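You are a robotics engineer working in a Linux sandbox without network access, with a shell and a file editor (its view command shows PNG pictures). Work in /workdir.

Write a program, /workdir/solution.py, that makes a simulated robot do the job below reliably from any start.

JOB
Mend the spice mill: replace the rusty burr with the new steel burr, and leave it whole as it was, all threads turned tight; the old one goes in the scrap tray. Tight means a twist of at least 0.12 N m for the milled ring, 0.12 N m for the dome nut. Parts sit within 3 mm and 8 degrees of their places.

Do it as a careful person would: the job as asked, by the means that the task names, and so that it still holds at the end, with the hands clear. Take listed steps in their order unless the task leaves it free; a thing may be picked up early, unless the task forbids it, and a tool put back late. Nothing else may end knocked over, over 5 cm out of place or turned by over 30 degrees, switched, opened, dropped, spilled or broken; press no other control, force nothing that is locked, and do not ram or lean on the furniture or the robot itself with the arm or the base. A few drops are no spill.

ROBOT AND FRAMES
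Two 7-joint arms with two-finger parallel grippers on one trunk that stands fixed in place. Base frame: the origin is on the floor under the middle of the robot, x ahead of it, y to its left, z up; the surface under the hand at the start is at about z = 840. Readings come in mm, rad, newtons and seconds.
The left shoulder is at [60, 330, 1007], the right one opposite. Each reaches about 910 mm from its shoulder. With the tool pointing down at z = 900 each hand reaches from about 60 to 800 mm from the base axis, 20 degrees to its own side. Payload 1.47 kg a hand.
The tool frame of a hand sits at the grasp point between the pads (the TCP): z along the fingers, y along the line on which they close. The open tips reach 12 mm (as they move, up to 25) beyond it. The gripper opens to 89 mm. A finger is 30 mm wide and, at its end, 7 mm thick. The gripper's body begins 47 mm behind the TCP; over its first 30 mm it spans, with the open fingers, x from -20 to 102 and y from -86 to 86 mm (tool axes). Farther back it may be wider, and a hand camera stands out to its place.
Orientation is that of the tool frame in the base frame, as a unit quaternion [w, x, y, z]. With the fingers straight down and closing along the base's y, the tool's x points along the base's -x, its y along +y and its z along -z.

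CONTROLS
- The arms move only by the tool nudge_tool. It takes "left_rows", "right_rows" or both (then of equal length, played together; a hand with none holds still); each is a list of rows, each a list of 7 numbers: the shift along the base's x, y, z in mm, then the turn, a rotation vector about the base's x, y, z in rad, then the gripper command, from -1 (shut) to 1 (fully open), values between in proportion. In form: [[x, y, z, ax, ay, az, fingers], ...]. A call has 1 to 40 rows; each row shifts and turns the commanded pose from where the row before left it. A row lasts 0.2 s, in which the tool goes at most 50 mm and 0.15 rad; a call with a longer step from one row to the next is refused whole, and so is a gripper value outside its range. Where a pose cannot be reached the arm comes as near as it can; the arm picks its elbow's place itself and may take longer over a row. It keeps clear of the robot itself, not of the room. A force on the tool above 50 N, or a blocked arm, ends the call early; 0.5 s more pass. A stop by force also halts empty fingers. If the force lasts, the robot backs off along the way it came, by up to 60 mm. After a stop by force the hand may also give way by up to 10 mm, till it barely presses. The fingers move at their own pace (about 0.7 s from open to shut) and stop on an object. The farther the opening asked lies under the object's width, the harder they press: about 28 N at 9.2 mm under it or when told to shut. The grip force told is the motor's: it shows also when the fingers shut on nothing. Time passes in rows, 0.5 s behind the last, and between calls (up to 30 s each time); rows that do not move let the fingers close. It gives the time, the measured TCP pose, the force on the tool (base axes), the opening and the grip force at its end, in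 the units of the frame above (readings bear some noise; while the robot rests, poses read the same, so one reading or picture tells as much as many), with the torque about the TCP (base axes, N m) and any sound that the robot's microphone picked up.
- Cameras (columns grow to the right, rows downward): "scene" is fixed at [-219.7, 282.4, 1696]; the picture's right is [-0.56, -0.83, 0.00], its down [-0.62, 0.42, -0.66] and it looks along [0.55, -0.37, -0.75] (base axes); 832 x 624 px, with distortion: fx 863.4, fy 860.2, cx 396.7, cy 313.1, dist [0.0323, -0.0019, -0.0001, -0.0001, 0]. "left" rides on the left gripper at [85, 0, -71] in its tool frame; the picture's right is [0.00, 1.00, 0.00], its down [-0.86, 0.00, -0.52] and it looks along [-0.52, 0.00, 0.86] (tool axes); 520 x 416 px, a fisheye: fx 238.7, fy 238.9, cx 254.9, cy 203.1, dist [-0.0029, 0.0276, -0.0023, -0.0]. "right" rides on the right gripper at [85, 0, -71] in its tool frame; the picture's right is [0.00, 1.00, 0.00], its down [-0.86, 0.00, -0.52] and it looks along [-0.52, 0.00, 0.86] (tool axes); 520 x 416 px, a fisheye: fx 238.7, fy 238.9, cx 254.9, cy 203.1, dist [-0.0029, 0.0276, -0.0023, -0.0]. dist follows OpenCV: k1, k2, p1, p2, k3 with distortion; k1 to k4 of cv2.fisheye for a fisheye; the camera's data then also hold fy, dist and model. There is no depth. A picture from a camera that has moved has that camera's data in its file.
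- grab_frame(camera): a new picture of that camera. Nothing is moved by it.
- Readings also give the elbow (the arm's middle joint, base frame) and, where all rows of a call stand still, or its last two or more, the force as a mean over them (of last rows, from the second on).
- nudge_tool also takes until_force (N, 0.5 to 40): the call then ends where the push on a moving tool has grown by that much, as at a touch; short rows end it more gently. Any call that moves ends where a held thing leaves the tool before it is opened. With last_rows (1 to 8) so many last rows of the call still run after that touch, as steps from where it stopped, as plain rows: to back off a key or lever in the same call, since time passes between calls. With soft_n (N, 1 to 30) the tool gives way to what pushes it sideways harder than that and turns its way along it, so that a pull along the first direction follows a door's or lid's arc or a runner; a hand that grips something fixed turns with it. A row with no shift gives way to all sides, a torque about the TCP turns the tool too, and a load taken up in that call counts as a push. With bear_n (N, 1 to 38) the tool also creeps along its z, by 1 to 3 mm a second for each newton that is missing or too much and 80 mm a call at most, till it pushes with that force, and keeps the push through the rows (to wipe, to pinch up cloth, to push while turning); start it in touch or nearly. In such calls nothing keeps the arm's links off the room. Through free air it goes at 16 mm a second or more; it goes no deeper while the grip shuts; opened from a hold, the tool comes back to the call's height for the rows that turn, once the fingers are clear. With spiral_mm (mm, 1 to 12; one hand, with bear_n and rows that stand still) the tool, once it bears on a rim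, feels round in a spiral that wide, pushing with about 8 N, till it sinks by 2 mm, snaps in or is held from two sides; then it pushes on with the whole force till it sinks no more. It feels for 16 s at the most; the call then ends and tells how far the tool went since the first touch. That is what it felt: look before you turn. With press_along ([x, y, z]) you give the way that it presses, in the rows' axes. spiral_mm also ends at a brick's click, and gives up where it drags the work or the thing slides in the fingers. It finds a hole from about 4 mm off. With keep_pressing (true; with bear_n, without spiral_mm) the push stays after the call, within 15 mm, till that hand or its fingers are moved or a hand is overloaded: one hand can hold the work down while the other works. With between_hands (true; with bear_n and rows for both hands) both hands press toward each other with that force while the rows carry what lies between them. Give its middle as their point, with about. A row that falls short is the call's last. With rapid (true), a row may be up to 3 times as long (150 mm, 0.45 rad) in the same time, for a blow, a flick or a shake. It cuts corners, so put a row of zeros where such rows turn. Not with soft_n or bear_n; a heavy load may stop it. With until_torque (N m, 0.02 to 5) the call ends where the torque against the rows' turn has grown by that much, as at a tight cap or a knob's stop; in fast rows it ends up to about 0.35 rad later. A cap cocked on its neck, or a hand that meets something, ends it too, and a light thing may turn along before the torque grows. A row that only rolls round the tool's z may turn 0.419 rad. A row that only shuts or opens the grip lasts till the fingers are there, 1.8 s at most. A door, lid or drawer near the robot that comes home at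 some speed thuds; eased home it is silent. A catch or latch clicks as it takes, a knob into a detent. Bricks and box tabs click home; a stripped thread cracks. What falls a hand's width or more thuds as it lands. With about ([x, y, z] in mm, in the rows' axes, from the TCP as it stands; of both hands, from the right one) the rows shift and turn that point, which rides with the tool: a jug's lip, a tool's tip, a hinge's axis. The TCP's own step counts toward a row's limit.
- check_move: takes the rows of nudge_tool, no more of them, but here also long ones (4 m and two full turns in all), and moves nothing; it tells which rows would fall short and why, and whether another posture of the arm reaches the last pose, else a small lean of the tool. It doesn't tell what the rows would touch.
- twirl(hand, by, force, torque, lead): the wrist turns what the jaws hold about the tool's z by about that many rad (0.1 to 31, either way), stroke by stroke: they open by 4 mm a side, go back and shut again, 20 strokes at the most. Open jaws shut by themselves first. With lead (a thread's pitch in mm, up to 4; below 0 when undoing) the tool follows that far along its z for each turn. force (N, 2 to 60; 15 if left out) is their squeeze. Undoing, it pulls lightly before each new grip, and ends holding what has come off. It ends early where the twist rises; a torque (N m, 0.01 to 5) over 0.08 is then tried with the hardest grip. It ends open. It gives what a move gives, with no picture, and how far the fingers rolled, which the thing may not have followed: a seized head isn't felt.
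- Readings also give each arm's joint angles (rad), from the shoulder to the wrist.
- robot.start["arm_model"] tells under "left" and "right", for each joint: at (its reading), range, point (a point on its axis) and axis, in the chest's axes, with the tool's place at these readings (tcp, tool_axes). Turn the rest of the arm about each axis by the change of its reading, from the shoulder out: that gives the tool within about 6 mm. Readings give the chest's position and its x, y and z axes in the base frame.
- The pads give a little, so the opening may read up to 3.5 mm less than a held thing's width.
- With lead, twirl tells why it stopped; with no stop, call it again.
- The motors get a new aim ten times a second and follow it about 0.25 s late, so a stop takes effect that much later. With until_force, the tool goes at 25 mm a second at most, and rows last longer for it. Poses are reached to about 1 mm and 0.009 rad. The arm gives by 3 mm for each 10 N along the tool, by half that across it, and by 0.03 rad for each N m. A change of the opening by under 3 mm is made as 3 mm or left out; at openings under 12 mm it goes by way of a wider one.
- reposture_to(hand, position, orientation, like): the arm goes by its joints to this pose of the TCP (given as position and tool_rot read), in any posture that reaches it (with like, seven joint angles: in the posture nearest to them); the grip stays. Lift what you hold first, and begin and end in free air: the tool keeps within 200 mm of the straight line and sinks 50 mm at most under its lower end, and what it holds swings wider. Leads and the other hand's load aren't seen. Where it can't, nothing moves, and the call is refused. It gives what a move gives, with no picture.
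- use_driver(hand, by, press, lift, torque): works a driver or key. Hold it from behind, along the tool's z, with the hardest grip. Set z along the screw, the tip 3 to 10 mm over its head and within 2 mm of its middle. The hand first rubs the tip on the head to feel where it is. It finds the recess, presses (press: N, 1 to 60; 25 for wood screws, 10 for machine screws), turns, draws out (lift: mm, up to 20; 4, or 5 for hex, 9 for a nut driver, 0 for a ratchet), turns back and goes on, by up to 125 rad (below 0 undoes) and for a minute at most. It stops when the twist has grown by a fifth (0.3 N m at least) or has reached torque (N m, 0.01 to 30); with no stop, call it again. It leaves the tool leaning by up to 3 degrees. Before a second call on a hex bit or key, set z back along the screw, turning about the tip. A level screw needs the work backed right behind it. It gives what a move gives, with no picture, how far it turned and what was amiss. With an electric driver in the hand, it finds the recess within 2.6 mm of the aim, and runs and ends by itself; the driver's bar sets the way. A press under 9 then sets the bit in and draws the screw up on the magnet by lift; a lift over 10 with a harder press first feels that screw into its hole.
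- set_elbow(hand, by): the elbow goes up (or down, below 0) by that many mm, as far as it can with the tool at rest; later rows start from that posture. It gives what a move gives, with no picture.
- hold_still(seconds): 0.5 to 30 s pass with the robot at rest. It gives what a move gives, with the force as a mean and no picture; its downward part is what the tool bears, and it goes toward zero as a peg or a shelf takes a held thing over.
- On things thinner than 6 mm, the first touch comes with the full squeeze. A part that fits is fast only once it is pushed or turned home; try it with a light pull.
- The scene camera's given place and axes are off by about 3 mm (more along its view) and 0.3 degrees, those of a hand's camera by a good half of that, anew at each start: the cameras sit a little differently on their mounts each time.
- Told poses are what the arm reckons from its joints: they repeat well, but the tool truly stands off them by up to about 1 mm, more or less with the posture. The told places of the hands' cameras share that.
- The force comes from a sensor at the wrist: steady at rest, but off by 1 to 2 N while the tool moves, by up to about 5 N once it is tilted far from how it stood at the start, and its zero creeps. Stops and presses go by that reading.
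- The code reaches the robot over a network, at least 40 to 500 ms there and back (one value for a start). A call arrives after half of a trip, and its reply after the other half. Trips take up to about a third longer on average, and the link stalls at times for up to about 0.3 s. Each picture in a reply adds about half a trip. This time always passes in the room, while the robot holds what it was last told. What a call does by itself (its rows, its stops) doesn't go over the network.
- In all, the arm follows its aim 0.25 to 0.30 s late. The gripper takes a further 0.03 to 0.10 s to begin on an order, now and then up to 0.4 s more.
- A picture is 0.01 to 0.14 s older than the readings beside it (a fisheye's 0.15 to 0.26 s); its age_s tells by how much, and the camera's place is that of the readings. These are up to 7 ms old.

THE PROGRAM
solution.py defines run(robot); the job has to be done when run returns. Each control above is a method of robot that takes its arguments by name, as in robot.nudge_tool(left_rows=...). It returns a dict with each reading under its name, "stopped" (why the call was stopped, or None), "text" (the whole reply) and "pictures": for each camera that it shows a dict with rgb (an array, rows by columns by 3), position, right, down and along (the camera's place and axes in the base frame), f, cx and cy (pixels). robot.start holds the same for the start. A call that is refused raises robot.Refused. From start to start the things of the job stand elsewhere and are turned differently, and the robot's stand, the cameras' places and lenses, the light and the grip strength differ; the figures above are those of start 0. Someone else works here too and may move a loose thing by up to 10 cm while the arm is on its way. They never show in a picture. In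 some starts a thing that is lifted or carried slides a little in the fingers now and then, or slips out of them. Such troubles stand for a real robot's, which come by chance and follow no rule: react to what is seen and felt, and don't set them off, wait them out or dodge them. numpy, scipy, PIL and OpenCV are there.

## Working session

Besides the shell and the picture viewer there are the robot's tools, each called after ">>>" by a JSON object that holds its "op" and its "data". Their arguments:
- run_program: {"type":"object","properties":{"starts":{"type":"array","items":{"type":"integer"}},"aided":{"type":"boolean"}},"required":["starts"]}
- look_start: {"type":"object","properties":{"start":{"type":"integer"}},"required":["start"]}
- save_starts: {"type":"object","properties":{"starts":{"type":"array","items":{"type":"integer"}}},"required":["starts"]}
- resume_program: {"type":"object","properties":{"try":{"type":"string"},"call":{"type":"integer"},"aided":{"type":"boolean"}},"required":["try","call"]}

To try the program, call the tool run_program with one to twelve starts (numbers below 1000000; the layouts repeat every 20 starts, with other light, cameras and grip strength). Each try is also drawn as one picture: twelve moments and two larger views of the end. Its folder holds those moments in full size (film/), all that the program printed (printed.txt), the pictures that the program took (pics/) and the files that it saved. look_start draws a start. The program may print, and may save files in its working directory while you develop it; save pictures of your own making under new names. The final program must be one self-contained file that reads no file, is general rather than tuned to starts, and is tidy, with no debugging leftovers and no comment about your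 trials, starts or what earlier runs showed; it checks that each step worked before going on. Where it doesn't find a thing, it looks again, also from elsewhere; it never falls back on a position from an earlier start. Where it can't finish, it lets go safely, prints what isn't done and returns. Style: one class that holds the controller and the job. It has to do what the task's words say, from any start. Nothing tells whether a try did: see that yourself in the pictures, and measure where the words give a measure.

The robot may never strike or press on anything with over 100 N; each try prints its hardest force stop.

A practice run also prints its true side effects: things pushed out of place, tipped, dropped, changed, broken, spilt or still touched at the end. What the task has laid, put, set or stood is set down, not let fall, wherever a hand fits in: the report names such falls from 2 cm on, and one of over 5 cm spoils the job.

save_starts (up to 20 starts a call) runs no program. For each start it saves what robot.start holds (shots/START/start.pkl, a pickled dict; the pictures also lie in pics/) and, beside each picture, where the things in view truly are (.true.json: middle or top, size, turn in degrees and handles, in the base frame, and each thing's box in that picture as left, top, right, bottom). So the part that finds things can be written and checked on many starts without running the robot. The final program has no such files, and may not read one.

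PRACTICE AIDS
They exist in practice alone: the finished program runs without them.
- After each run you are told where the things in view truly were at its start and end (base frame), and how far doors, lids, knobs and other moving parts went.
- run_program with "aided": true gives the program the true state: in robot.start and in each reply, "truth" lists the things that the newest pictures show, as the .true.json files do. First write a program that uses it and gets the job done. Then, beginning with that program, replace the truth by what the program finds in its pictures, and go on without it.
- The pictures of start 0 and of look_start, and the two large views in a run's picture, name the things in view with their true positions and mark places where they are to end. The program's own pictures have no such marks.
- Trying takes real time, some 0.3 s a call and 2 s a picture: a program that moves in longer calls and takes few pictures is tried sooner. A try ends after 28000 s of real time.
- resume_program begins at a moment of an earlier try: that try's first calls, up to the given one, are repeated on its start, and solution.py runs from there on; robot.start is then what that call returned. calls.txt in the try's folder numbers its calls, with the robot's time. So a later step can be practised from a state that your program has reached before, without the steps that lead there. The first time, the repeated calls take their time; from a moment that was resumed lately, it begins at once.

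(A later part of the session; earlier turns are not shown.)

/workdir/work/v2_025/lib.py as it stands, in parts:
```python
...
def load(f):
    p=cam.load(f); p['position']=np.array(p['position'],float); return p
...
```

>>> {"op": "run_program", "data": {"starts": [27,30,32,34,35,37,38,39], "aided": true}}

```text
start 27: the program ran to its end; ended at 902 s after 471 calls; force stops 0; side effects: none; picture: runs/031_start27/film.png
truly, at the start (base frame, mm): new steel burr middle [252.0, 162.0, 854.0], turned -138.0 degrees; brass spacer middle [370.0, -30.0, 950.0], turned -90.0 degrees; mill hopper middle [370.0, -30.0, 943.0], turned -90.0 degrees; mill crank middle [370.0, -63.0, 1002.0], turned -90.0 degrees; milled ring middle [370.0, -30.0, 981.0], turned -90.0 degrees; dome nut middle [370.0, -30.0, 1007.0], turned -90.0 degrees; rusty burr middle [370.0, -30.0, 924.0], turned -90.0 degrees; scrap top [368.0, 115.0, 844.0], turned 153.0 degrees; spice mill base middle [370.0, -30.0, 923.0], turned -90.0 degrees; scrap tray middle [368.0, 115.0, 851.0], turned 153.0 degrees; spice mill leaflet middle [320.0, -325.0, 840.0], turned -90.0 degrees; walnut middle [602.0, 102.0, 857.0], turned -166.0 degrees; nut bowl middle [630.0, 120.0, 859.0], turned 90.0 degrees; walnut middle [645.0, 111.0, 859.0], turned -31.0 degrees
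truly, at the end (base frame, mm): new steel burr middle [371.0, -30.0, 924.0], turned -138.0 degrees; brass spacer middle [371.0, -30.0, 950.0], turned -142.0 degrees; mill hopper middle [370.0, -30.0, 943.0], turned -90.0 degrees; mill crank middle [370.0, -62.0, 1002.0], turned -92.0 degrees; milled ring middle [370.0, -30.0, 981.0], turned 170.0 degrees; dome nut middle [370.0, -30.0, 1007.0], turned 173.0 degrees; rusty burr middle [368.0, 114.0, 858.0], turned -90.0 degrees; scrap top [368.0, 115.0, 844.0], turned 153.0 degrees; spice mill base middle [370.0, -30.0, 923.0], turned -90.0 degrees; scrap tray middle [368.0, 115.0, 851.0], turned 153.0 degrees; walnut middle [602.0, 102.0, 857.0], turned -166.0 degrees; nut bowl middle [630.0, 120.0, 859.0], turned 90.0 degrees; walnut middle [645.0, 111.0, 859.0], turned -31.0 degrees; spice mill leaflet middle [320.0, -325.0, 840.0], turned -90.0 degrees; walnut middle [630.0, 153.0, 857.0], turned 86.0 degrees
spiral 325; The mill is whole again with the steel burr; the rusty burr is in the scrap tray.
END 901.5 471 gf 28.6

start 30: the program ran to its end; ended at 967 s after 464 calls; force stops 0; side effects: none; picture: runs/031_start30/film.png
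truly, at the start (base frame, mm): new steel burr middle [331.0, 52.0, 854.0], turned 102.0 degrees; brass spacer middle [420.0, -80.0, 950.0], turned -90.0 degrees; mill hopper middle [420.0, -80.0, 943.0], turned -90.0 degrees; mill crank middle [420.0, -112.0, 1002.0], turned -90.0 degrees; milled ring middle [420.0, -80.0, 981.0], turned -90.0 degrees; dome nut middle [420.0, -80.0, 1007.0], turned -90.0 degrees; rusty burr middle [420.0, -80.0, 924.0], turned -90.0 degrees; scrap top [470.0, 90.0, 844.0], turned -90.0 degrees; spice mill base middle [420.0, -80.0, 923.0], turned -90.0 degrees; scrap tray middle [470.0, 90.0, 851.0], turned -90.0 degrees; spice mill leaflet middle [370.0, -375.0, 840.0], turned -90.0 degrees; walnut middle [652.0, 52.0, 857.0], turned -166.0 degrees; walnut middle [680.0, 104.0, 857.0], turned 86.0 degrees
truly, at the end (base frame, mm): new steel burr middle [420.0, -79.0, 924.0], turned 103.0 degrees; brass spacer middle [420.0, -79.0, 950.0], turned -89.0 degrees; mill hopper middle [420.0, -79.0, 943.0], turned -90.0 degrees; mill crank middle [418.0, -111.0, 1002.0], turned -93.0 degrees; milled ring middle [420.0, -79.0, 981.0], turned 135.0 degrees; dome nut middle [420.0, -79.0, 1007.0], turned 127.0 degrees; rusty burr middle [470.0, 91.0, 858.0], turned -87.0 degrees; scrap top [470.0, 90.0, 844.0], turned -90.0 degrees; spice mill base middle [420.0, -79.0, 923.0], turned -90.0 degrees; scrap tray middle [470.0, 90.0, 851.0], turned -90.0 degrees; walnut middle [652.0, 52.0, 857.0], turned -166.0 degrees; nut bowl middle [680.0, 70.0, 859.0], turned 90.0 degrees; walnut middle [695.0, 62.0, 859.0], turned -31.0 degrees; spice mill leaflet middle [370.0, -375.0, 840.0], turned -90.0 degrees; walnut middle [680.0, 104.0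, 857.0], turned 86.0 degrees
the rusty burr slipped out of the fingers; taking it again
spiral 267; spiral 293; spiral 317; spiral 397; The mill is whole again with the steel burr; the rusty burr is in the scrap tray.
END 966.3 464 gf 25.8

start 32: the program ran to its end; ended at 815 s after 440 calls; force stops 0; side effects: none; picture: runs/031_start32/film.png
truly, at the start (base frame, mm): new steel burr middle [265.0, -54.0, 854.0], turned 180.0 degrees; brass spacer middle [370.0, -80.0, 950.0], turned -90.0 degrees; mill hopper middle [370.0, -80.0, 943.0], turned -90.0 degrees; mill crank middle [370.0, -112.0, 1002.0], turned -90.0 degrees; milled ring middle [370.0, -80.0, 981.0], turned -90.0 degrees; dome nut middle [370.0, -80.0, 1007.0], turned -90.0 degrees; rusty burr middle [370.0, -80.0, 924.0], turned -90.0 degrees; scrap top [420.0, 90.0, 844.0], turned -90.0 degrees; scrap tray middle [420.0, 90.0, 851.0], turned -90.0 degrees; spice mill base middle [370.0, -80.0, 923.0], turned -90.0 degrees; walnut middle [602.0, 52.0, 857.0], turned -166.0 degrees; spice mill leaflet middle [318.0, -377.0, 840.0], turned -89.0 degrees; walnut middle [630.0, 104.0, 857.0], turned 86.0 degrees; nut bowl middle [630.0, 70.0, 859.0], turned 90.0 degrees; walnut middle [645.0, 62.0, 859.0], turned -31.0 degrees
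truly, at the end (base frame, mm): new steel burr middle [370.0, -79.0, 924.0], turned 104.0 degrees; brass spacer middle [370.0, -79.0, 950.0], turned -90.0 degrees; mill hopper middle [370.0, -79.0, 943.0], turned -90.0 degrees; mill crank middle [371.0, -112.0, 1002.0], turned -89.0 degrees; milled ring middle [370.0, -80.0, 981.0], turned 167.0 degrees; dome nut middle [370.0, -80.0, 1007.0], turned 160.0 degrees; rusty burr middle [419.0, 89.0, 858.0], turned -90.0 degrees; scrap top [420.0, 90.0, 844.0], turned -90.0 degrees; spice mill base middle [370.0, -80.0, 923.0], turned -90.0 degrees; scrap tray middle [420.0, 90.0, 851.0], turned -90.0 degrees; walnut middle [602.0, 52.0, 857.0], turned -166.0 degrees; nut bowl middle [630.0, 70.0, 859.0], turned 90.0 degrees; walnut middle [645.0, 62.0, 859.0], turned -31.0 degrees; walnut middle [630.0, 104.0, 857.0], turned 86.0 degrees; spice mill leaflet middle [318.0, -377.0, 840.0], turned -89.0 degrees
spiral 250; The mill is whole again with the steel burr; the rusty burr is in the scrap tray.
END 815.1 440 gf 22.7

start 34: the program ran to its end; ended at 835 s after 443 calls; force stops 0; side effects: none; picture: runs/031_start34/film.png
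truly, at the start (base frame, mm): new steel burr middle [282.0, 71.0, 854.0], turned -115.0 degrees; brass spacer middle [370.0, -180.0, 950.0], turned -90.0 degrees; mill hopper middle [370.0, -180.0, 943.0], turned -90.0 degrees; mill crank middle [370.0, -212.0, 1002.0], turned -90.0 degrees; milled ring middle [370.0, -180.0, 981.0], turned -90.0 degrees; dome nut middle [370.0, -180.0, 1007.0], turned -90.0 degrees; rusty burr middle [370.0, -180.0, 924.0], turned -90.0 degrees; scrap top [420.0, -10.0, 844.0], turned -90.0 degrees; spice mill base middle [370.0, -180.0, 923.0], turned -90.0 degrees; scrap tray middle [420.0, -10.0, 851.0], turned -90.0 degrees; spice mill leaflet middle [320.0, -475.0, 840.0], turned -90.0 degrees
truly, at the end (base frame, mm): new steel burr middle [370.0, -180.0, 924.0], turned -115.0 degrees; brass spacer middle [370.0, -180.0, 950.0], turned -90.0 degrees; mill hopper middle [370.0, -180.0, 943.0], turned -90.0 degrees; mill crank middle [368.0, -212.0, 1002.0], turned -94.0 degrees; milled ring middle [370.0, -180.0, 981.0], turned -71.0 degrees; dome nut middle [370.0, -180.0, 1007.0], turned 91.0 degrees; rusty burr middle [419.0, -9.0, 858.0], turned -90.0 degrees; scrap top [420.0, -10.0, 844.0], turned -90.0 degrees; spice mill base middle [370.0, -180.0, 923.0], turned -90.0 degrees; scrap tray middle [420.0, -10.0, 851.0], turned -90.0 degrees; walnut middle [602.0, -48.0, 857.0], turned -166.0 degrees; spice mill leaflet middle [320.0, -475.0, 840.0], turned -90.0 degrees; nut bowl middle [630.0, -30.0, 859.0], turned 90.0 degrees; walnut middle [645.0, -38.0, 859.0], turned -31.0 degrees; walnut middle [630.0, 4.0, 857.0], turned 86.0 degrees
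spiral 304; spiral 381; The mill is whole again with the steel burr; the rusty burr is in the scrap tray.
END 834.7 443 gf 28.9

start 35: the program ran to its end; ended at 858 s after 435 calls; force stops 0; side effects: none; picture: runs/031_start35/film.png
truly, at the start (base frame, mm): new steel burr middle [315.0, 139.0, 854.0], turned 39.0 degrees; brass spacer middle [370.0, -130.0, 950.0], turned -90.0 degrees; mill hopper middle [370.0, -130.0, 943.0], turned -90.0 degrees; mill crank middle [370.0, -162.0, 1002.0], turned -90.0 degrees; milled ring middle [370.0, -130.0, 981.0], turned -90.0 degrees; dome nut middle [370.0, -130.0, 1007.0], turned -90.0 degrees; rusty burr middle [370.0, -130.0, 924.0], turned -90.0 degrees; scrap top [420.0, 40.0, 844.0], turned -90.0 degrees; spice mill base middle [370.0, -130.0, 923.0], turned -90.0 degrees; scrap tray middle [420.0, 40.0, 851.0], turned -90.0 degrees; walnut middle [602.0, 2.0, 857.0], turned -166.0 degrees; spice mill leaflet middle [320.0, -425.0, 840.0], turned -90.0 degrees; walnut middle [630.0, 54.0, 857.0], turned 86.0 degrees; nut bowl middle [630.0, 20.0, 859.0], turned 90.0 degrees; walnut middle [645.0, 12.0, 859.0], turned -31.0 degrees; orange half middle [600.0, 285.0, 871.0], turned 90.0 degrees
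truly, at the end (base frame, mm): new steel burr middle [369.0, -129.0, 924.0], turned 37.0 degrees; brass spacer middle [369.0, -129.0, 950.0], turned -89.0 degrees; mill hopper middle [370.0, -129.0, 943.0], turned -90.0 degrees; mill crank middle [369.0, -162.0, 1002.0], turned -93.0 degrees; milled ring middle [370.0, -129.0, 981.0], turned 116.0 degrees; dome nut middle [370.0, -129.0, 1007.0], turned 113.0 degrees; rusty burr middle [419.0, 40.0, 858.0], turned -90.0 degrees; scrap top [420.0, 40.0, 844.0], turned -90.0 degrees; spice mill base middle [370.0, -129.0, 923.0], turned -90.0 degrees; scrap tray middle [420.0, 40.0, 851.0], turned -90.0 degrees; walnut middle [602.0, 2.0, 857.0], turned -166.0 degrees; nut bowl middle [630.0, 20.0, 859.0], turned 90.0 degrees; walnut middle [645.0, 12.0, 859.0], turned -31.0 degrees; spice mill leaflet middle [320.0, -425.0, 840.0], turned -90.0 degrees; walnut middle [630.0, 54.0, 857.0], turned 86.0 degrees
spiral 272; The mill is whole again with the steel burr; the rusty burr is in the scrap tray.
END 857.4 435 gf 28.7

start 37: the program ran to its end; ended at 1018 s after 595 calls; force stops 0; side effects: none; picture: runs/031_start37/film.png
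truly, at the start (base frame, mm): new steel burr middle [323.0, -187.0, 855.0], turned 69.0 degrees; brass spacer middle [370.0, -80.0, 950.0], turned -90.0 degrees; mill hopper middle [370.0, -80.0, 943.0], turned -90.0 degrees; mill crank middle [370.0, -112.0, 1002.0], turned -90.0 degrees; milled ring middle [370.0, -80.0, 981.0], turned -90.0 degrees; dome nut middle [370.0, -80.0, 1007.0], turned -90.0 degrees; rusty burr middle [370.0, -80.0, 924.0], turned -90.0 degrees; scrap top [390.0, 63.0, 844.0], turned -86.0 degrees; scrap tray middle [390.0, 63.0, 851.0], turned -86.0 degrees; spice mill base middle [370.0, -80.0, 923.0], turned -90.0 degrees; walnut middle [602.0, 52.0, 857.0], turned -166.0 degrees; walnut middle [630.0, 104.0, 857.0], turned 86.0 degrees; nut bowl middle [630.0, 70.0, 859.0], turned 90.0 degrees; walnut middle [645.0, 62.0, 859.0], turned -31.0 degrees; spice mill leaflet middle [320.0, -375.0, 840.0], turned -90.0 degrees
truly, at the end (base frame, mm): new steel burr middle [371.0, -76.0, 924.0], turned -65.0 degrees; brass spacer middle [371.0, -77.0, 950.0], turned 109.0 degrees; mill hopper middle [371.0, -77.0, 943.0], turned -88.0 degrees; mill crank middle [369.0, -109.0, 1002.0], turned -95.0 degrees; milled ring middle [371.0, -77.0, 981.0], turned 68.0 degrees; dome nut middle [371.0, -77.0, 1007.0], turned 143.0 degrees; rusty burr middle [389.0, 63.0, 858.0], turned -90.0 degrees; scrap top [390.0, 63.0, 844.0], turned -86.0 degrees; spice mill base middle [371.0, -77.0, 923.0], turned -89.0 degrees; scrap tray middle [390.0, 63.0, 851.0], turned -86.0 degrees; walnut middle [602.0, 52.0, 857.0], turned -166.0 degrees; nut bowl middle [630.0, 70.0, 859.0], turned 90.0 degrees; walnut middle [645.0, 62.0, 859.0], turned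 -31.0 degrees; walnut middle [630.0, 104.0, 857.0], turned 86.0 degrees; spice mill leaflet middle [320.0, -375.0, 840.0], turned -90.0 degrees
spiral 259; the brass spacer slipped out of the fingers; taking it again
spiral 311; the crank slipped out of the fingers; taking it again
The mill is whole again with the steel burr; the rusty burr is in the scrap tray.
END 1018.0 595 gf 28.6

start 38: the program ran to its end; ended at 288 s after 141 calls; force stops 0; side effects: none; picture: runs/031_start38/film.png
truly, at the start (base frame, mm): new steel burr middle [347.0, 45.0, 854.0], turned 140.0 degrees; brass spacer middle [470.0, 20.0, 950.0], turned -90.0 degrees; mill hopper middle [470.0, 20.0, 943.0], turned -90.0 degrees; mill crank middle [470.0, -12.0, 1002.0], turned -90.0 degrees; milled ring middle [470.0, 20.0, 981.0], turned -90.0 degrees; dome nut middle [470.0, 20.0, 1007.0], turned -90.0 degrees; rusty burr middle [470.0, 20.0, 924.0], turned -90.0 degrees; scrap top [446.0, 238.0, 844.0], turned 4.0 degrees; scrap tray middle [446.0, 238.0, 851.0], turned 4.0 degrees; spice mill base middle [470.0, 20.0, 923.0], turned -90.0 degrees; spice mill leaflet middle [420.0, -275.0, 840.0], turned -90.0 degrees
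truly, at the end (base frame, mm): new steel burr middle [347.0, 45.0, 854.0], turned 140.0 degrees; brass spacer middle [469.0, 20.0, 950.0], turned -90.0 degrees; mill hopper middle [469.0, 20.0, 943.0], turned -90.0 degrees; mill crank middle [469.0, -13.0, 1001.0], turned -90.0 degrees; milled ring middle [469.0, 20.0, 981.0], turned -90.0 degrees; dome nut middle [549.0, 85.0, 851.0], turned -19.0 degrees; rusty burr middle [469.0, 20.0, 924.0], turned -90.0 degrees; scrap top [446.0, 238.0, 844.0], turned 4.0 degrees; spice mill base middle [469.0, 20.0, 923.0], turned -90.0 degrees; scrap tray middle [446.0, 238.0, 851.0], turned 4.0 degrees; walnut middle [702.0, 152.0, 857.0], turned -166.0 degrees; nut bowl middle [730.0, 170.0, 859.0], turned 90.0 degrees; walnut middle [730.0, 204.0, 857.0], turned 86.0 degrees; walnut middle [745.0, 162.0, 859.0], turned -31.0 degrees
the dome nut slipped out of the fingers; taking it again
the dome nut slipped out of the fingers; taking it again
Stopped, as the dome nut lies where the hand cannot take it. Not done: take off the dome nut; set the camera by the spindle; take off the crank; take off the milled ring; take off the hopper; take off the brass spacer; put the rusty burr in the scrap tray; fit the steel burr; fit the brass spacer; fit the hopper; fit the milled ring; fit the crank; fit the dome nut.
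END 287.8 141 gf 28.5

start 39: the program ran to its end; ended at 820 s after 443 calls; force stops 0; side effects: none; picture: runs/031_start39/film.png
truly, at the start (base frame, mm): new steel burr middle [316.0, -61.0, 854.0], turned -125.0 degrees; brass spacer middle [370.0, -180.0, 950.0], turned -90.0 degrees; mill hopper middle [370.0, -180.0, 943.0], turned -90.0 degrees; mill crank middle [370.0, -213.0, 1002.0], turned -90.0 degrees; milled ring middle [370.0, -180.0, 981.0], turned -90.0 degrees; dome nut middle [370.0, -180.0, 1007.0], turned -90.0 degrees; rusty burr middle [370.0, -180.0, 924.0], turned -90.0 degrees; scrap top [420.0, -10.0, 844.0], turned -90.0 degrees; scrap tray middle [420.0, -10.0, 851.0], turned -90.0 degrees; spice mill base middle [370.0, -180.0, 923.0], turned -90.0 degrees; walnut middle [602.0, -48.0, 857.0], turned -166.0 degrees; walnut middle [630.0, 3.0, 857.0], turned 86.0 degrees; nut bowl middle [630.0, -30.0, 859.0], turned 90.0 degrees; walnut middle [645.0, -39.0, 859.0], turned -31.0 degrees; orange half middle [600.0, 235.0, 871.0], turned 90.0 degrees; spice mill leaflet middle [313.0, -470.0, 840.0], turned -89.0 degrees
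truly, at the end (base frame, mm): new steel burr middle [370.0, -179.0, 924.0], turned -125.0 degrees; brass spacer middle [370.0, -179.0, 950.0], turned -77.0 degrees; mill hopper middle [370.0, -179.0, 943.0], turned -90.0 degrees; mill crank middle [369.0, -212.0, 1002.0], turned -93.0 degrees; milled ring middle [370.0, -179.0, 981.0], turned 63.0 degrees; dome nut middle [370.0, -179.0, 1007.0], turned 82.0 degrees; rusty burr middle [419.0, -11.0, 858.0], turned -90.0 degrees; scrap top [420.0, -10.0, 844.0], turned -90.0 degrees; spice mill base middle [370.0, -179.0, 923.0], turned -90.0 degrees; scrap tray middle [420.0, -10.0, 851.0], turned -90.0 degrees; walnut middle [602.0, -48.0, 857.0], turned -166.0 degrees; spice mill leaflet middle [313.0, -470.0, 840.0], turned -89.0 degrees; nut bowl middle [630.0, -30.0, 859.0], turned 90.0 degrees; walnut middle [645.0, -39.0, 859.0], turned -31.0 degrees; walnut middle [630.0, 3.0, 857.0], turned 86.0 degrees
spiral 276; spiral 380; The mill is whole again with the steel burr; the rusty burr is in the scrap tray.
END 819.6 443 gf 28.7
```

```bash
cd /workdir/work/v2; python summ.py 031; cd /workdir/runs; f=031_start38/log.txt; n=$(grep -n 'left the tool' $f | sed -n 1p | cut -d: -f1); sed -n "$((n-4)),\$p" $f | grep -v 'rise<\|unwind\|^  File\|^    [a-z~^]\|peer_at\|PIC' | sed 's/axis \[[^]]*\]//' | cut -c1-190 | head -60
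```

```text
031_start27 tight ['0.24/2', '0.18/4'] Fmax (6.3, '354', 'on_thread<start_thread') inspect misses 1; False: grip
031_start30 tight ['0.29/1', '0.16/4'] Fmax (8.2, '345', 'on_thread<start_thread') 
031_start32 tight ['0.23/2', '0.19/4'] Fmax (6.5, '321', 'on_thread<start_thread') 
031_start34 tight ['0.36/1', '0.19/1'] Fmax (8.5, '146', 'on_thread<unscrew') 
031_start35 tight ['0.37/1', '0.18/4'] Fmax (7.3, '395', 'stroke<start_thread') 
031_start37 tight ['0.22/2', '0.18/4'] Fmax (7.6, '374', 'on_thread<start_thread') inspect misses 2; False: grip
031_start38 tight [] Fmax (4.7, '55', 'stroke<unscrew') inspect misses 1
031_start39 tight ['0.37/1', '0.23/2'] Fmax (7.3, '58', 'stroke<unscrew') 
78 182.8 on_thread<unscrew p 468.3 21.0 1040.4 F 0.0 -0.2 -0.6 tz 0.0 w 21.6 q 0.45 2.18 
79 184.0 lift_off<unscrew p 467.9 20.9 1044.0 F -0.2 -0.2 -0.5 tz -0.01 w 21.6 q 0.45 2.18 
   ## lift_off -> True  TRUE [468, 20] y-2 t0 z1015 
81 187.7 travel<set_down p 537.0 161.3 1070.6 F 0.0 0.1 0.0 tz 0.01 w 0.0 q 0.27 1.85 heard: thud | stopped in row 7: the held thing left the tool
   ## set_down RAISED InterruptedError('the dome nut slipped out of the fingers')
82 190.1 after_slip<carry p 536.9 161.3 1070.5 F 0.1 -0.1 -0.1 tz 0.01 w 36.0 q 0.27 1.86 
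83 191.4 after_slip<carry p 536.9 161.3 1070.5 F 0.0 -0.1 -0.0 tz 0.01 w 36.0 q 0.27 1.86 
   ## after_slip -> None  TRUE [469, 20] y-90 t0 z840 
   ## stance dome nut [537.  161.3 840. ] [0 0 149] -> 1.57  TRUE [566, 130] y-5 t0 z840 
   ## stance dome nut [564.8 132.4 840. ] [0 0 84] -> 3.40  TRUE [566, 130] y-5 t0 z840 
   ## inspect dome nut [537.  161.3] False -> S(0.71 [564.2 129.7 840. ] h0.0 t0)  TRUE [566, 130] y-5 t0 z840 
   ## locate dome nut -> S(0.71 [564.2 129.7 840. ] h0.0 t0)  TRUE [566, 130] y-5 t0 z840 
   ## stance dome nut [564.2 129.7 840. ] [0 0 27.00] -> 3.67  TRUE [566, 130] y-5 t0 z840 
97 215.0 travel<grip p 564.5 129.3 1066.7 F 0.0 0.0 0.3 tz 0.01 w 36.5 q 0.31 0.92 
98 217.0 travel<grip p 564.3 128.8 892.7 F -0.2 -0.2 0.3 tz 0.0 w 36.5 q 0.31 0.92 
99 218.2 centre<grip p 564.0 129.3 892.5 F 0.2 0.0 -0.1 tz 0.01 w 36.5 q 0.31 0.92 
100 220.2 grip<take p 564.2 129.4 866.8 F -0.2 -0.6 0.2 tz 0.0 w 36.5 q 0.31 0.93 
101 221.8 shut_on<grip p 564.2 129.4 867.1 F -0.2 -0.3 0.2 tz 0.0 w 21.1 q 0.31 0.93 
   ## grip dome nut S(0.71 [564.2 129.7 840. ] h0.0 t0) [3.67] -> True  TRUE [566, 131] y-5 t0 z840 
102 223.4 pick_up<take p 564.1 130.0 887.3 F -0.2 0.1 -0.4 tz 0.0 w 21.1 q 0.31 0.92 
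   ## set_down RAISED InterruptedError('the dome nut slipped out of the fingers')
104 228.6 after_slip<carry p 563.8 129.5 1066.5 F 0.2 0.0 0.1 tz 0.0 w 36.0 q 0.31 0.92 
105 229.8 after_slip<carry p 563.8 129.5 1066.5 F 0.2 0.0 -0.1 tz 0.0 w 36.0 q 0.31 0.92 
   ## after_slip -> None  TRUE [469, 20] y-90 t0 z840 
   ## stance dome nut [563.8 129.6 840. ] [0 0 149] -> 1.57  TRUE [549, 85] y-19 t90 z837 
   ## inspect dome nut [563.8 129.6] False -> None  TRUE [549, 85] y-19 t90 z837 
113 241.9 travel<overviews p 448.8 148.6 1139.6 F -0.1 -0.3 0.0 tz 0.0 w 88.3 q 0.14 -1.17 
114 244.1 overviews<leads p 448.5 149.7 1139.8 F -0.0 -0.2 0.1 tz 0.0 w 88.3 q 0.14 -1.17 
   ## news_in pic pic [448.4 149.5] -> [[552.4  93.5] [430.4 125.5]]  TRUE [469, 20] y-90 t0 z840 
   ## stance dome nut [552.4  93.5 840. ] [0 0 149] -> 1.57  TRUE [549, 85] y-19 t90 z837 
   ## stance dome nut [543.9  68.8 840. ] [0 0 84] -> None  TRUE [549, 85] y-19 t90 z837 
   ## stance dome nut [543.9  68.8 840. ] [0 0 149] -> 1.05  TRUE [549, 85] y-19 t90 z837 
   ## stance dome nut [549.2  83.1 840. ] [0 0 84] -> None  TRUE [549, 85] y-19 t90 z837 
   ## stance dome nut [549.2  83.1 840. ] [0 0 149] -> 3.14  TRUE [549, 85] y-19 t90 z837 
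   ## inspect dome nut [552.4  93.5] False -> S(0.67 [543.7  74.2 851. ] h171.0 t88)  TRUE [549, 85] y-19 t90 z837 
   ## locate dome nut -> S(0.67 [543.7  74.2 851. ] h171.0 t88)  TRUE [549, 85] y-19 t90 z837 
135 277.4 travel<overviews p 447.9 370.1 1139.7 F 0.0 0.1 -0.3 tz 0.0 w 88.3 q 0.1 -1.63 
136 278.8 overviews<free_spots p 447.9 370.0 1139.8 F 0.1 0.0 0.0 tz 0.0 w 88.3 q 0.1 -1.63 
   ## free_spots dome nut -> [[569.1 220.  840. ] [559.1 270.  840. ] [519.1 340.  840. ] [389.1 340.  840. ]]  TRUE [549, 85] y-19 t90 z837 
   ## stance dome nut [546.7  93.3 867.1] [0 0 0] -> None  TRUE [549, 85] y-19 t90 z837 
   ## stance dome nut [545.1  83.4 865.2] [0 0 0] -> None  TRUE [549, 85] y-19 t90 z837 
   ## stance dome nut [545.1  83.4 865.2] [0 0 0] -> None  TRUE [549, 85] y-19 t90 z837 
   ## stance dome nut [545.1  83.4 865.3] [0 0 0] -> None  TRUE [549, 85] y-19 t90 z837 
   ## stand_up RAISED RuntimeError('the dome nut lies where the hand cannot take it')
   ## carry RAISED RuntimeError('the dome nut lies where the hand cannot take it')
Traceback (most recent call last):
RuntimeError: the dome nut lies where the hand cannot take it

140 286.5 release<withdraw p 448.5 150.6 1140.1 F -0.1 -0.1 0.3 tz 0.0 w 88.3 q 0.82 -1.09 
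141 287.8 withdraw<run p 448.5 150.6 1140.1 F -0.0 -0.2 0.3 tz 0.0 w 88.3 q 0.82 -1.09 
```

```bash
cd /workdir/runs; for d in 026_* 031_*; do echo -n "$d "; grep '## grip crank\|## carry crank\|## thread_onto.*z9[78][0-9] *$\|## set_down.*y-[0-9]* t' $d/log.txt | grep 'grip crank\|carry crank\|thread_onto' | sed -E 's/.*## ([a-z_]+).*( h[-0-9.]+).*TRUE.* (y[-0-9]+ t[0-9]+).*/\1\2 \3/; s/.*## ([a-z_]+).*TRUE.* (y[-0-9]+ t[0-9]+).*/\1 \2/' | tail -4 | tr '\n' '|'; python - <<EOF
import json
P=json.load(open('$d/pics_truth.json')); T=P[-1]['T']; print(' end',T['mill crank'][1],T['spice mill base'][1])
EOF
done; f=031_start37/log.txt; grep -n 'TRUE \[37[0-9], -7[0-9]\] y-8\|TRUE \[370, -80\] y-90 t0 z840' $f | awk -F'TRUE' '{split($1,a,":"); if ($2!=l) print a[1], substr($1,1,70), $2; l=$2}' | head
```

```text
026_start26 thread_onto_spindle y-180 t0|grip h-89.5 y-88 t0|thread_onto_spindle y-89 t0|carry y-88 t6| end -88.0 -90.0
026_start27 grip h-90.0 y-89 t5|carry y-89 t0|thread_onto_spindle y-179 t0|grip h-88.7 y-89 t0| end -45.0 -90.0
026_start28 thread_onto_spindle y153 t0|grip h-90.2 y-90 t0|thread_onto_spindle y-89 t0|carry y-90 t5| end -93.0 -90.0
026_start29 thread_onto_spindle y80 t0|grip h-89.5 y-89 t0|thread_onto_spindle y-89 t0|carry y-89 t5| end -90.0 -90.0
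026_start30 thread_onto_spindle y139 t0|grip h-89.5 y-89 t0|thread_onto_spindle y-89 t1|carry y-89 t6| end -89.0 -90.0
026_start31 thread_onto_spindle y148 t0|grip h-88.7 y-90 t0|thread_onto_spindle y-91 t0|carry y-90 t5| end -93.0 -90.0
026_start33 thread_onto_spindle y175 t0|grip h-89.5 y-89 t0|thread_onto_spindle y-90 t0|carry y-90 t6| end -92.0 -90.0
026_start36 thread_onto_spindle y154 t0|grip h-89.5 y-89 t0|thread_onto_spindle y-89 t0|carry y-88 t6| end -90.0 -90.0
031_start27 thread_onto_spindle y175 t0|grip h-89.5 y-90 t0|thread_onto_spindle y-90 t0|carry y-90 t6| end -92.0 -90.0
031_start30 thread_onto_spindle y142 t0|grip h-89.5 y-89 t0|thread_onto_spindle y-90 t0|carry y-90 t5| end -93.0 -90.0
031_start32 thread_onto_spindle y172 t0|grip h-89.5 y-89 t0|thread_onto_spindle y-88 t0|carry y-88 t6| end -89.0 -90.0
031_start34 thread_onto_spindle y-63 t0|grip h-89.5 y-90 t0|thread_onto_spindle y-91 t0|carry y-91 t6| end -94.0 -90.0
031_start35 thread_onto_spindle y124 t0|grip h-89.5 y-90 t0|thread_onto_spindle y-90 t0|carry y-90 t6| end -93.0 -90.0
031_start37 thread_onto_spindle y102 t0|grip h-2.3 y-5 t0|thread_onto_spindle y-91 t0|carry y-91 t5| end -95.0 -89.0
031_start38  end -90.0 -90.0
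031_start39 thread_onto_spindle y69 t0|grip h-88.7 y-89 t0|thread_onto_spindle y-89 t0|carry y-90 t5| end -93.0 -90.0
6 6:   ## mill_from_above [368.4 -73.9] -> [pic S(0.68 [369.9 -81.2 910.  [370, -80] y-90 t0 z840 
15 15:   ## calibrate S(0.69 [372.9 -75.5 910. ] h90.0 t0) -> None axis [  [370, -80] y-90 t0 z840 shift [-2.9 -1.7 -0. ]
22 22:   ## find_tray -> S(1.00 [390.6  65.5 840. ] h94.4 t0) axis [371.3  [370, -80] y-90 t0 z840 
95 95:   ## lift_off -> True axis [370.7 -79. ]   [370, -78] y-8 t0 z1014 
103 103:   ## set_down [291.3 161.7 840. ] 4.36 0.00 -> True axis [370.7 -  [370, -80] y-90 t0 z840 
110 110:   ## calibrate S(0.73 [371.3 -80.1 910. ] h90.0 t0) -> None axis   [370, -80] y-90 t0 z840 shift [-4. -1. -0.]
118 118:   ## mill_from_above [370.7 -79. ] -> [pic S(0.73 [370.2 -79.4 91  [370, -80] y-90 t0 z840 
490 490:   ## mill_from_above [371.5 -78.1] -> [pic S(0.73 [372.1 -76.6 91  [371, -77] y-88 t0 z840 
702 702:   ## mill_from_above [372.1 -76.6] -> [pic S(0.62 [372.1 -76.1 91  [371, -77] y-89 t0 z840 
```

```bash
cd /workdir/work/v2; wc -l head.py arm.py see.py job.py tail.py dev.py; cat head.py arm.py
```

```text
   88 head.py
  191 arm.py
  158 see.py
  522 job.py
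    4 tail.py
   68 dev.py
 1031 total
"""Mend the spice mill: take it apart, swap the rusty burr for the steel one, and put it together again.

The left arm does the work. Things are found by matching their drawn outlines against the edges in the
pictures of its hand camera; the spindle's axis is then felt through the grips on the threaded parts.
"""
import contextlib
import math
from collections import namedtuple

import cv2
import numpy as np
from scipy.spatial.transform import Rotation

TABLE = 840.0
SPINDLE_TOP = TABLE + 167.0
LOOKOUT = TABLE + 300.0
PIN_HEIGHT = 10.0
KNOB_REACH = 62.5
FULL_OPENING = 88.8
THREAD_TURNS = 6.0
WRIST_SWING = 2.2
TIGHT = 0.16
CRANK_DROOP = math.radians(4.5)
RIGHTING_LEANS = math.radians(-8), math.radians(58)
FAIR_MATCH = 0.42
GOOD_MATCH = 0.53
TIME_LIMIT = 1800.0
QUARTER = math.pi / 2
YAWS = [math.radians(degrees) for degrees in range(90, 316, 15)] + [math.radians(60)]
UP = np.array([0.0, 0.0, 1.0])
DOWN = Rotation.from_quat([0, 1, 0, 0])

# Sizes in mm. seat: height of the foot over the table in the whole mill. hold: the foot in tool axes when
# gripped. lean: the hand's tilt, which lets it reach down beside the spindle. period: the turn after which
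# the thing looks the same again, 0 if it is round. topples: the (roll, pitch) in degrees at which it can lie.
Part = namedtuple("Part", "name width radius height seat hold lean pitch period topples",
                  defaults=(None, 0.0, 0.0, 0.0, ()))
NUT = Part("dome nut", 22, 11, 19, 158, (0, 0, 27.0), pitch=1.0, topples=((90, 0), (120, 0), (156, 0)))
CRANK = Part("crank", 18, 9, 12, 146, (0, 0, 26.8), period=math.tau, topples=((78, 2), (-78, 2), (180, -18)))
RING = Part("milled ring", 32, 16, 10, 136, (0, 0, 26.5), pitch=1.25, topples=((90, 0),))
HOPPER = Part("hopper", 20, 44, 66, 70, (0, 0, 77.5), period=math.pi)
SPACER = Part("brass spacer", 16, 8, 21.5, 99, (0, 0, 33.0), topples=((90, 0),))
OLD_BURR = Part("rusty burr", 18, 17, 29, 70, (-18.75, 0, 44.5), math.radians(30), topples=((107, 0), (180, 0)))
NEW_BURR = OLD_BURR._replace(name="steel burr")
PLATE = Part("mill", 94, 47, 5, 65)
TRAY = Part("scrap tray", 80, 64, 22, 0)


def lathe(*profile, x=0.0):
    """Rings of points, one for each (radius, height)."""
    angles = np.linspace(0, math.tau, 40, endpoint=False)
    return np.vstack([np.c_[x + r * np.cos(angles), r * np.sin(angles), np.full(40, z)] for r, z in profile])


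def slab(x0, x1, half_width, *heights):
    """Points over a level rectangle, once for each height."""
    grid = np.meshgrid(np.linspace(x0, x1, 7), np.linspace(-half_width, half_width, 7), heights)
    return np.stack(grid, -1).reshape(-1, 3)


# bodies: convex pieces. upper, lower: (piece, shade) painted on top when that end faces the camera.
# level: the height of the plainest edges.
Outline = namedtuple("Outline", "bodies upper lower level")
KNOB = lathe((5, 3.5), (5, 12), (10, 22), (10, 28), (7.5, 32), x=KNOB_REACH)
CRANK_ARM = slab(0, 68, 5, 0, 3.5)
OUTLINES = {
    NUT: Outline([lathe((11, 0), (11, 9)), lathe((10.3, 9), (10, 13), (8.3, 16.5), (4.5, 18.7))],
                 [], [(lathe((11, 0)), 2), (lathe((3, 0)), 1)], 12),
    CRANK: Outline([lathe((8.6, 0), (8.6, 12)), CRANK_ARM, KNOB],
                   [(KNOB, 2), (lathe((8.6, 12)), 2), (lathe((3.3, 12)), 1)],
                   [(CRANK_ARM, 2), (lathe((8.6, 0)), 2), (lathe((3.3, 0)), 1)], 12),
    RING: Outline([lathe((16, 0), (16, 10))], [(lathe((15.7, 10)), 2), (lathe((4, 10)), 1)],
                  [(lathe((15.7, 0)), 2), (lathe((4, 0)), 1)], 10),
    HOPPER: Outline([lathe((43.5, 0), (43.5, 4)), lathe((26, 20), (43, 56))],
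                    [(lathe((43, 56)), 2), (lathe((40.5, 56)), 1), (slab(-43.5, 43.5, 6, 60), 2),
                     (lathe((10, 66)), 2), (lathe((4.4, 66)), 1)], [], 60),
    SPACER: Outline([lathe((8, 0), (8, 21.5))], [(lathe((8, 21.5)), 2), (lathe((4.4, 21.5)), 1)],
                    [(lathe((8, 0)), 2), (lathe((4.4, 0)), 1)], 21.5),
    OLD_BURR: Outline([lathe((17, 0), (16.5, 6), (11.5, 18)), lathe((8.7, 18), (8.7, 29))],
                      [(lathe((8.7, 29)), 2), (lathe((4.4, 29)), 1)], [(lathe((17, 0)), 2), (lathe((4.4, 0)), 1)], 29),
    PLATE: Outline([lathe((47, 0), (47, 4.5))], [(lathe((22.5, 12)), 2), (lathe((19, 12)), 1)], [], 5),
    TRAY: Outline([np.array([p for p in slab(-49, 49, 39, 22) if abs(p[0]) == 49 or abs(p[1]) == 39])], [], [], 15),
}
OUTLINES[NEW_BURR] = OUTLINES[OLD_BURR]
Sight = namedtuple("Sight", "score foot rot")       # score: the share of the outline that lies on edges
MILL_BODY = np.vstack([slab(-65, 65, 65, 20, 65), lathe(*((4, z) for z in range(71, 168, 12)))])


class MillJob:
    def __init__(self, robot):
        self.robot = robot
        self.state = dict(robot.start)
        self.deadline = self.state["clock"] + TIME_LIMIT
        self.opening = self.state["left_width"]
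        self.camera_shift = np.zeros(3)
        self.axis = self.axis_seen = np.array([420.0, -40.0])
        self.felt = []
        self.posture = self.state["left_joint angles"]
        self.lookouts = self.lookouts_around(self.axis)
        self.first_views = {}                                                             # lookout: its first picture
        self.on_mill = dict.fromkeys((OLD_BURR, SPACER, HOPPER, RING, CRANK, NUT), 0.0)   # part: height over its seat
        self.loose = {}                                                                   # thing: its last sight
        self.headings = {}                                                                # keyed part: as it was found
        self.fallen = set()                                                               # parts that may lie anyhow
        self.held = self.held_width = self.foot = self.twist = None
        self.take_measured_pose()

    # ------------------------------------------------------------ the arm
    @staticmethod
    def orientation(yaw, lean):
        return Rotation.from_euler("z", yaw) * DOWN * Rotation.from_euler("y", lean)

    @staticmethod
    def tip_depth(opening, lean):
        """How far the fingers reach under the TCP: their tips come forward as they close."""
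        return (25 - 13 * ((opening - 16) / 73) ** 2) * math.cos(lean) + 15 * abs(math.sin(lean))

    def measured(self):
        w, x, y, z = self.state["left_tool_rot"]
        return np.array(self.state["left_position"], float), Rotation.from_quat([x, y, z, w])

    def wrist(self):
        return self.state["left_joint angles"][6]

    def weight(self):
        return self.state.get("left_mean force", self.state["left_force"])[2]

    def point(self, in_tool):
        position, rot = self.measured()
        return position + rot.apply(in_tool)

    def tcp_for(self, in_tool, place, yaw, lean):
        return np.asarray(place, float) - self.orientation(yaw, lean).apply(in_tool)

    def take_measured_pose(self):
        self.aim, rot = self.measured()
        self.aim_rot = rot
        ahead, across, _ = rot.as_matrix().T
        yaw = math.atan2(-across[0], across[1])
        self.yaw = yaw + math.tau * round((self.wrist() + 3.0 - yaw) / math.tau)
        self.lean = math.asin(ahead[2])

    def rows(self, poses):
        """The steps from the commanded pose through poses of (position, yaw, lean, opening)."""
        rows, last, last_rot = [], self.aim, self.aim_rot
        for position, yaw, lean, opening in poses:
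            rot = self.orientation(yaw, lean)
            turn = (rot * last_rot.inv()).as_rotvec()
            fingers = min(2 * opening / FULL_OPENING - 1, 1)
            rows.append([float(v) for v in (*(position - last).round(6), *turn.round(8), fingers)])
            last, last_rot = position, rot
        return rows

    def play(self, poses, **options):
        """Go through the poses; return why the arm stopped, if it did."""
        for first in range(0, len(poses), 40):
            if self.state["clock"] > self.deadline:
                raise RuntimeError("the time is up")
            batch = poses[first:first + 40]
            reply = self.robot.nudge_tool(left_rows=self.rows(batch), **options)
            self.state.pop("left_mean force", None)
            self.state.update(reply)
            self.aim, self.yaw, self.lean, self.opening = batch[-1]
            self.aim_rot = self.orientation(self.yaw, self.lean)
            if reply["stopped"] or "bear_n" in options:
                self.take_measured_pose()
            if self.held and self.state["left_width"] < self.held_width - 5:
                raise InterruptedError(f"the {self.held.name} slipped out of the fingers")
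            if reply["stopped"]:
                return reply["stopped"]
        return None

    def path(self, position=None, yaw=None, lean=None, opening=None, step=40.0, turn=0.3, rest=0, start=None):
        """Poses along a straight line from the commanded pose (or from start), with rest still ones at the end."""
        start = start or (self.aim, self.yaw, self.lean, self.opening)
        end = [a if b is None else b for a, b in zip(start, (position, yaw, lean, opening))]
        shift, swing, tip = np.asarray(end[0], float) - start[0], end[1] - start[1], end[2] - start[2]
        if max(abs(start[2]), abs(end[2])) > 0.03 or np.linalg.norm(shift) * turn > 0.5 * abs(swing):
            turn = min(turn, 0.135)
        count = max(1, math.ceil(max(np.linalg.norm(shift) / step, math.hypot(swing, tip) / turn)))
        shares = [i / count for i in range(1, count + 1)] + [1.0] * rest
        return [(start[0] + s * shift, start[1] + s * swing, start[2] + s * tip, end[3]) for s in shares]

    def move(self, position=None, yaw=None, lean=None, opening=None, step=40.0, turn=0.3, rest=0, **options):
        return self.play(self.path(position, yaw, lean, opening, step, turn, rest), **options)

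    def glide(self, position=None, yaw=None, lean=None, opening=None, step=40.0):
        """A move through free air, which has to arrive."""
        stopped = self.move(position, yaw, lean, opening, min(step, 25) if self.held else step)
        if stopped or np.linalg.norm(self.measured()[0] - self.aim) > 6:
            raise RuntimeError("the arm is hindered on its way")

    def clear_height(self):
        """The TCP height at which the fingers, and what they hold, pass over the mill."""
        hanging = np.linalg.norm(self.foot) if self.held else 0
        return SPINDLE_TOP + (12 if CRANK in self.on_mill else 0) + max(hanging, 30) + 18

    def rise(self):
        if self.aim[2] < self.clear_height() - 1:
            self.glide(np.r_[self.aim[:2], self.clear_height()], step=30)

    def travel(self, position, yaw, lean, opening=None):
        """Up, across and down to the pose; a short step is made directly."""
        if np.linalg.norm((position - self.aim)[:2]) > 20 or math.hypot(yaw - self.yaw, lean - self.lean) > 0.2:
            self.rise()
            self.glide(np.r_[position[:2], max(self.clear_height(), position[2])], yaw, lean, opening)
        if np.linalg.norm(position - self.aim) > 0.1 or opening not in (None, self.opening):
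            self.glide(position, yaw, lean, opening)

    def reaches(self, position, yaw, lean):
        """Whether the arm can travel to the pose."""
        start = np.r_[self.aim[:2], max(self.clear_height(), self.aim[2])], self.yaw, self.lean
        end = np.r_[position[:2], max(self.clear_height(), position[2])], yaw, lean
        poses = [(*(a + share * (b - a) for a, b in zip(start, end)), self.opening) for share in np.linspace(0, 1, 7)]
        reply = self.robot.check_move(left_rows=self.rows(poses + [(position, yaw, lean, self.opening)]))
        return "every row is in reach" in reply["text"]

    def unwind(self):
        """The elbow wanders as the hand goes round: bring it back to its first posture, high over the table."""
        if abs(self.state["left_joint angles"][0] - self.posture[0]) > 0.7:
            self.travel(np.r_[self.lookouts[0], LOOKOUT], QUARTER, 0)
            with contextlib.suppress(self.robot.Refused):
                self.state.update(self.robot.reposture_to(
                    hand="left", position=self.state["left_position"], orientation=self.state["left_tool_rot"],
                    like=[*self.posture[:6], self.wrist()]))
            self.take_measured_pose()

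    def centre(self, in_tool, xy):
        """Correct the aim until a point that rides with the tool stands over xy."""
        for _ in range(2):
            error = xy - self.point(in_tool)[:2]
            if np.linalg.norm(error) < 0.55:
                break
            self.move(self.aim + np.r_[error * (1 - 0.4 / np.linalg.norm(error)), 0])

    def shut_on(self, part, width):
        self.move(opening=0 if width < 45 else width - 15, rest=1)
        if abs(self.state["left_width"] - width + 0.4) < 1.5 + 0.05 * width:
            self.held, self.held_width = part, self.state["left_width"]
        return self.held is not None

    def release(self):
        self.held = None
        self.move(opening=self.state["left_width"] + 12, rest=1)

    def put_right_arm_aside(self):
        shift = np.array([330.0, -580.0, TABLE + 390]) - self.state["right_position"]
        count = math.ceil(np.linalg.norm(shift) / 40)
        reply = self.robot.nudge_tool(right_rows=[[*map(float, shift / count), 0, 0, 0, 1]] * count)
        if reply["stopped"]:
            raise RuntimeError("the right arm is hindered on its way")

    # ------------------------------------------------------------ keeping the hand off other things
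    def surroundings(self, part):
        """Points on everything known but the part itself, thing by thing."""
        things = {p: Sight(1, self.seat_of(p), Rotation.from_euler("z", self.headings.get(p, 0))) for p in self.on_mill}
        things.update(self.loose)
        body = np.r_[self.axis, TABLE] + Rotation.from_euler("z", self.headings[HOPPER]).apply(MILL_BODY)
        return [body] + [self.points_of(p, sight) for p, sight in things.items() if p != part]

    def gap(self, points, position, yaw, lean, opening):
        """How near the fingers, the gripper's body and the wrist come to the points."""
        points = self.orientation(yaw, lean).inv().apply(points - position)
        boxes = [((-15, -opening / 2 - 10, -47), (15, opening / 2 + 10, 25)),
                 ((-20, -86, -77), (102, 86, -47)), ((-66, -60, -250), (102, 60, -77))]
        return min(np.linalg.norm(points - np.clip(points, low, high), axis=1).min() for low, high in boxes)

    def stance(self, part, place, in_tool, lean, opening, yaws, least_gap=1):
        """The yaw, among yaws, at which the hand best reaches a place and stays off the other things."""
        points = np.vstack(self.surroundings(part))
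        gaps = {yaw: self.gap(points, self.tcp_for(in_tool, place, yaw, lean), yaw, lean, opening) for yaw in yaws}
        yaws = [yaw for yaw in yaws if gaps[yaw] > least_gap]
        while yaws:
            best = min(yaws, key=lambda yaw: 1.5 * abs(yaw - QUARTER) - min(gaps[yaw], 20))
            if self.reaches(self.tcp_for(in_tool, place, best, lean), best, lean):
                return best
            yaws = [yaw for yaw in yaws if abs(yaw - best) > 0.4]
        return None
```

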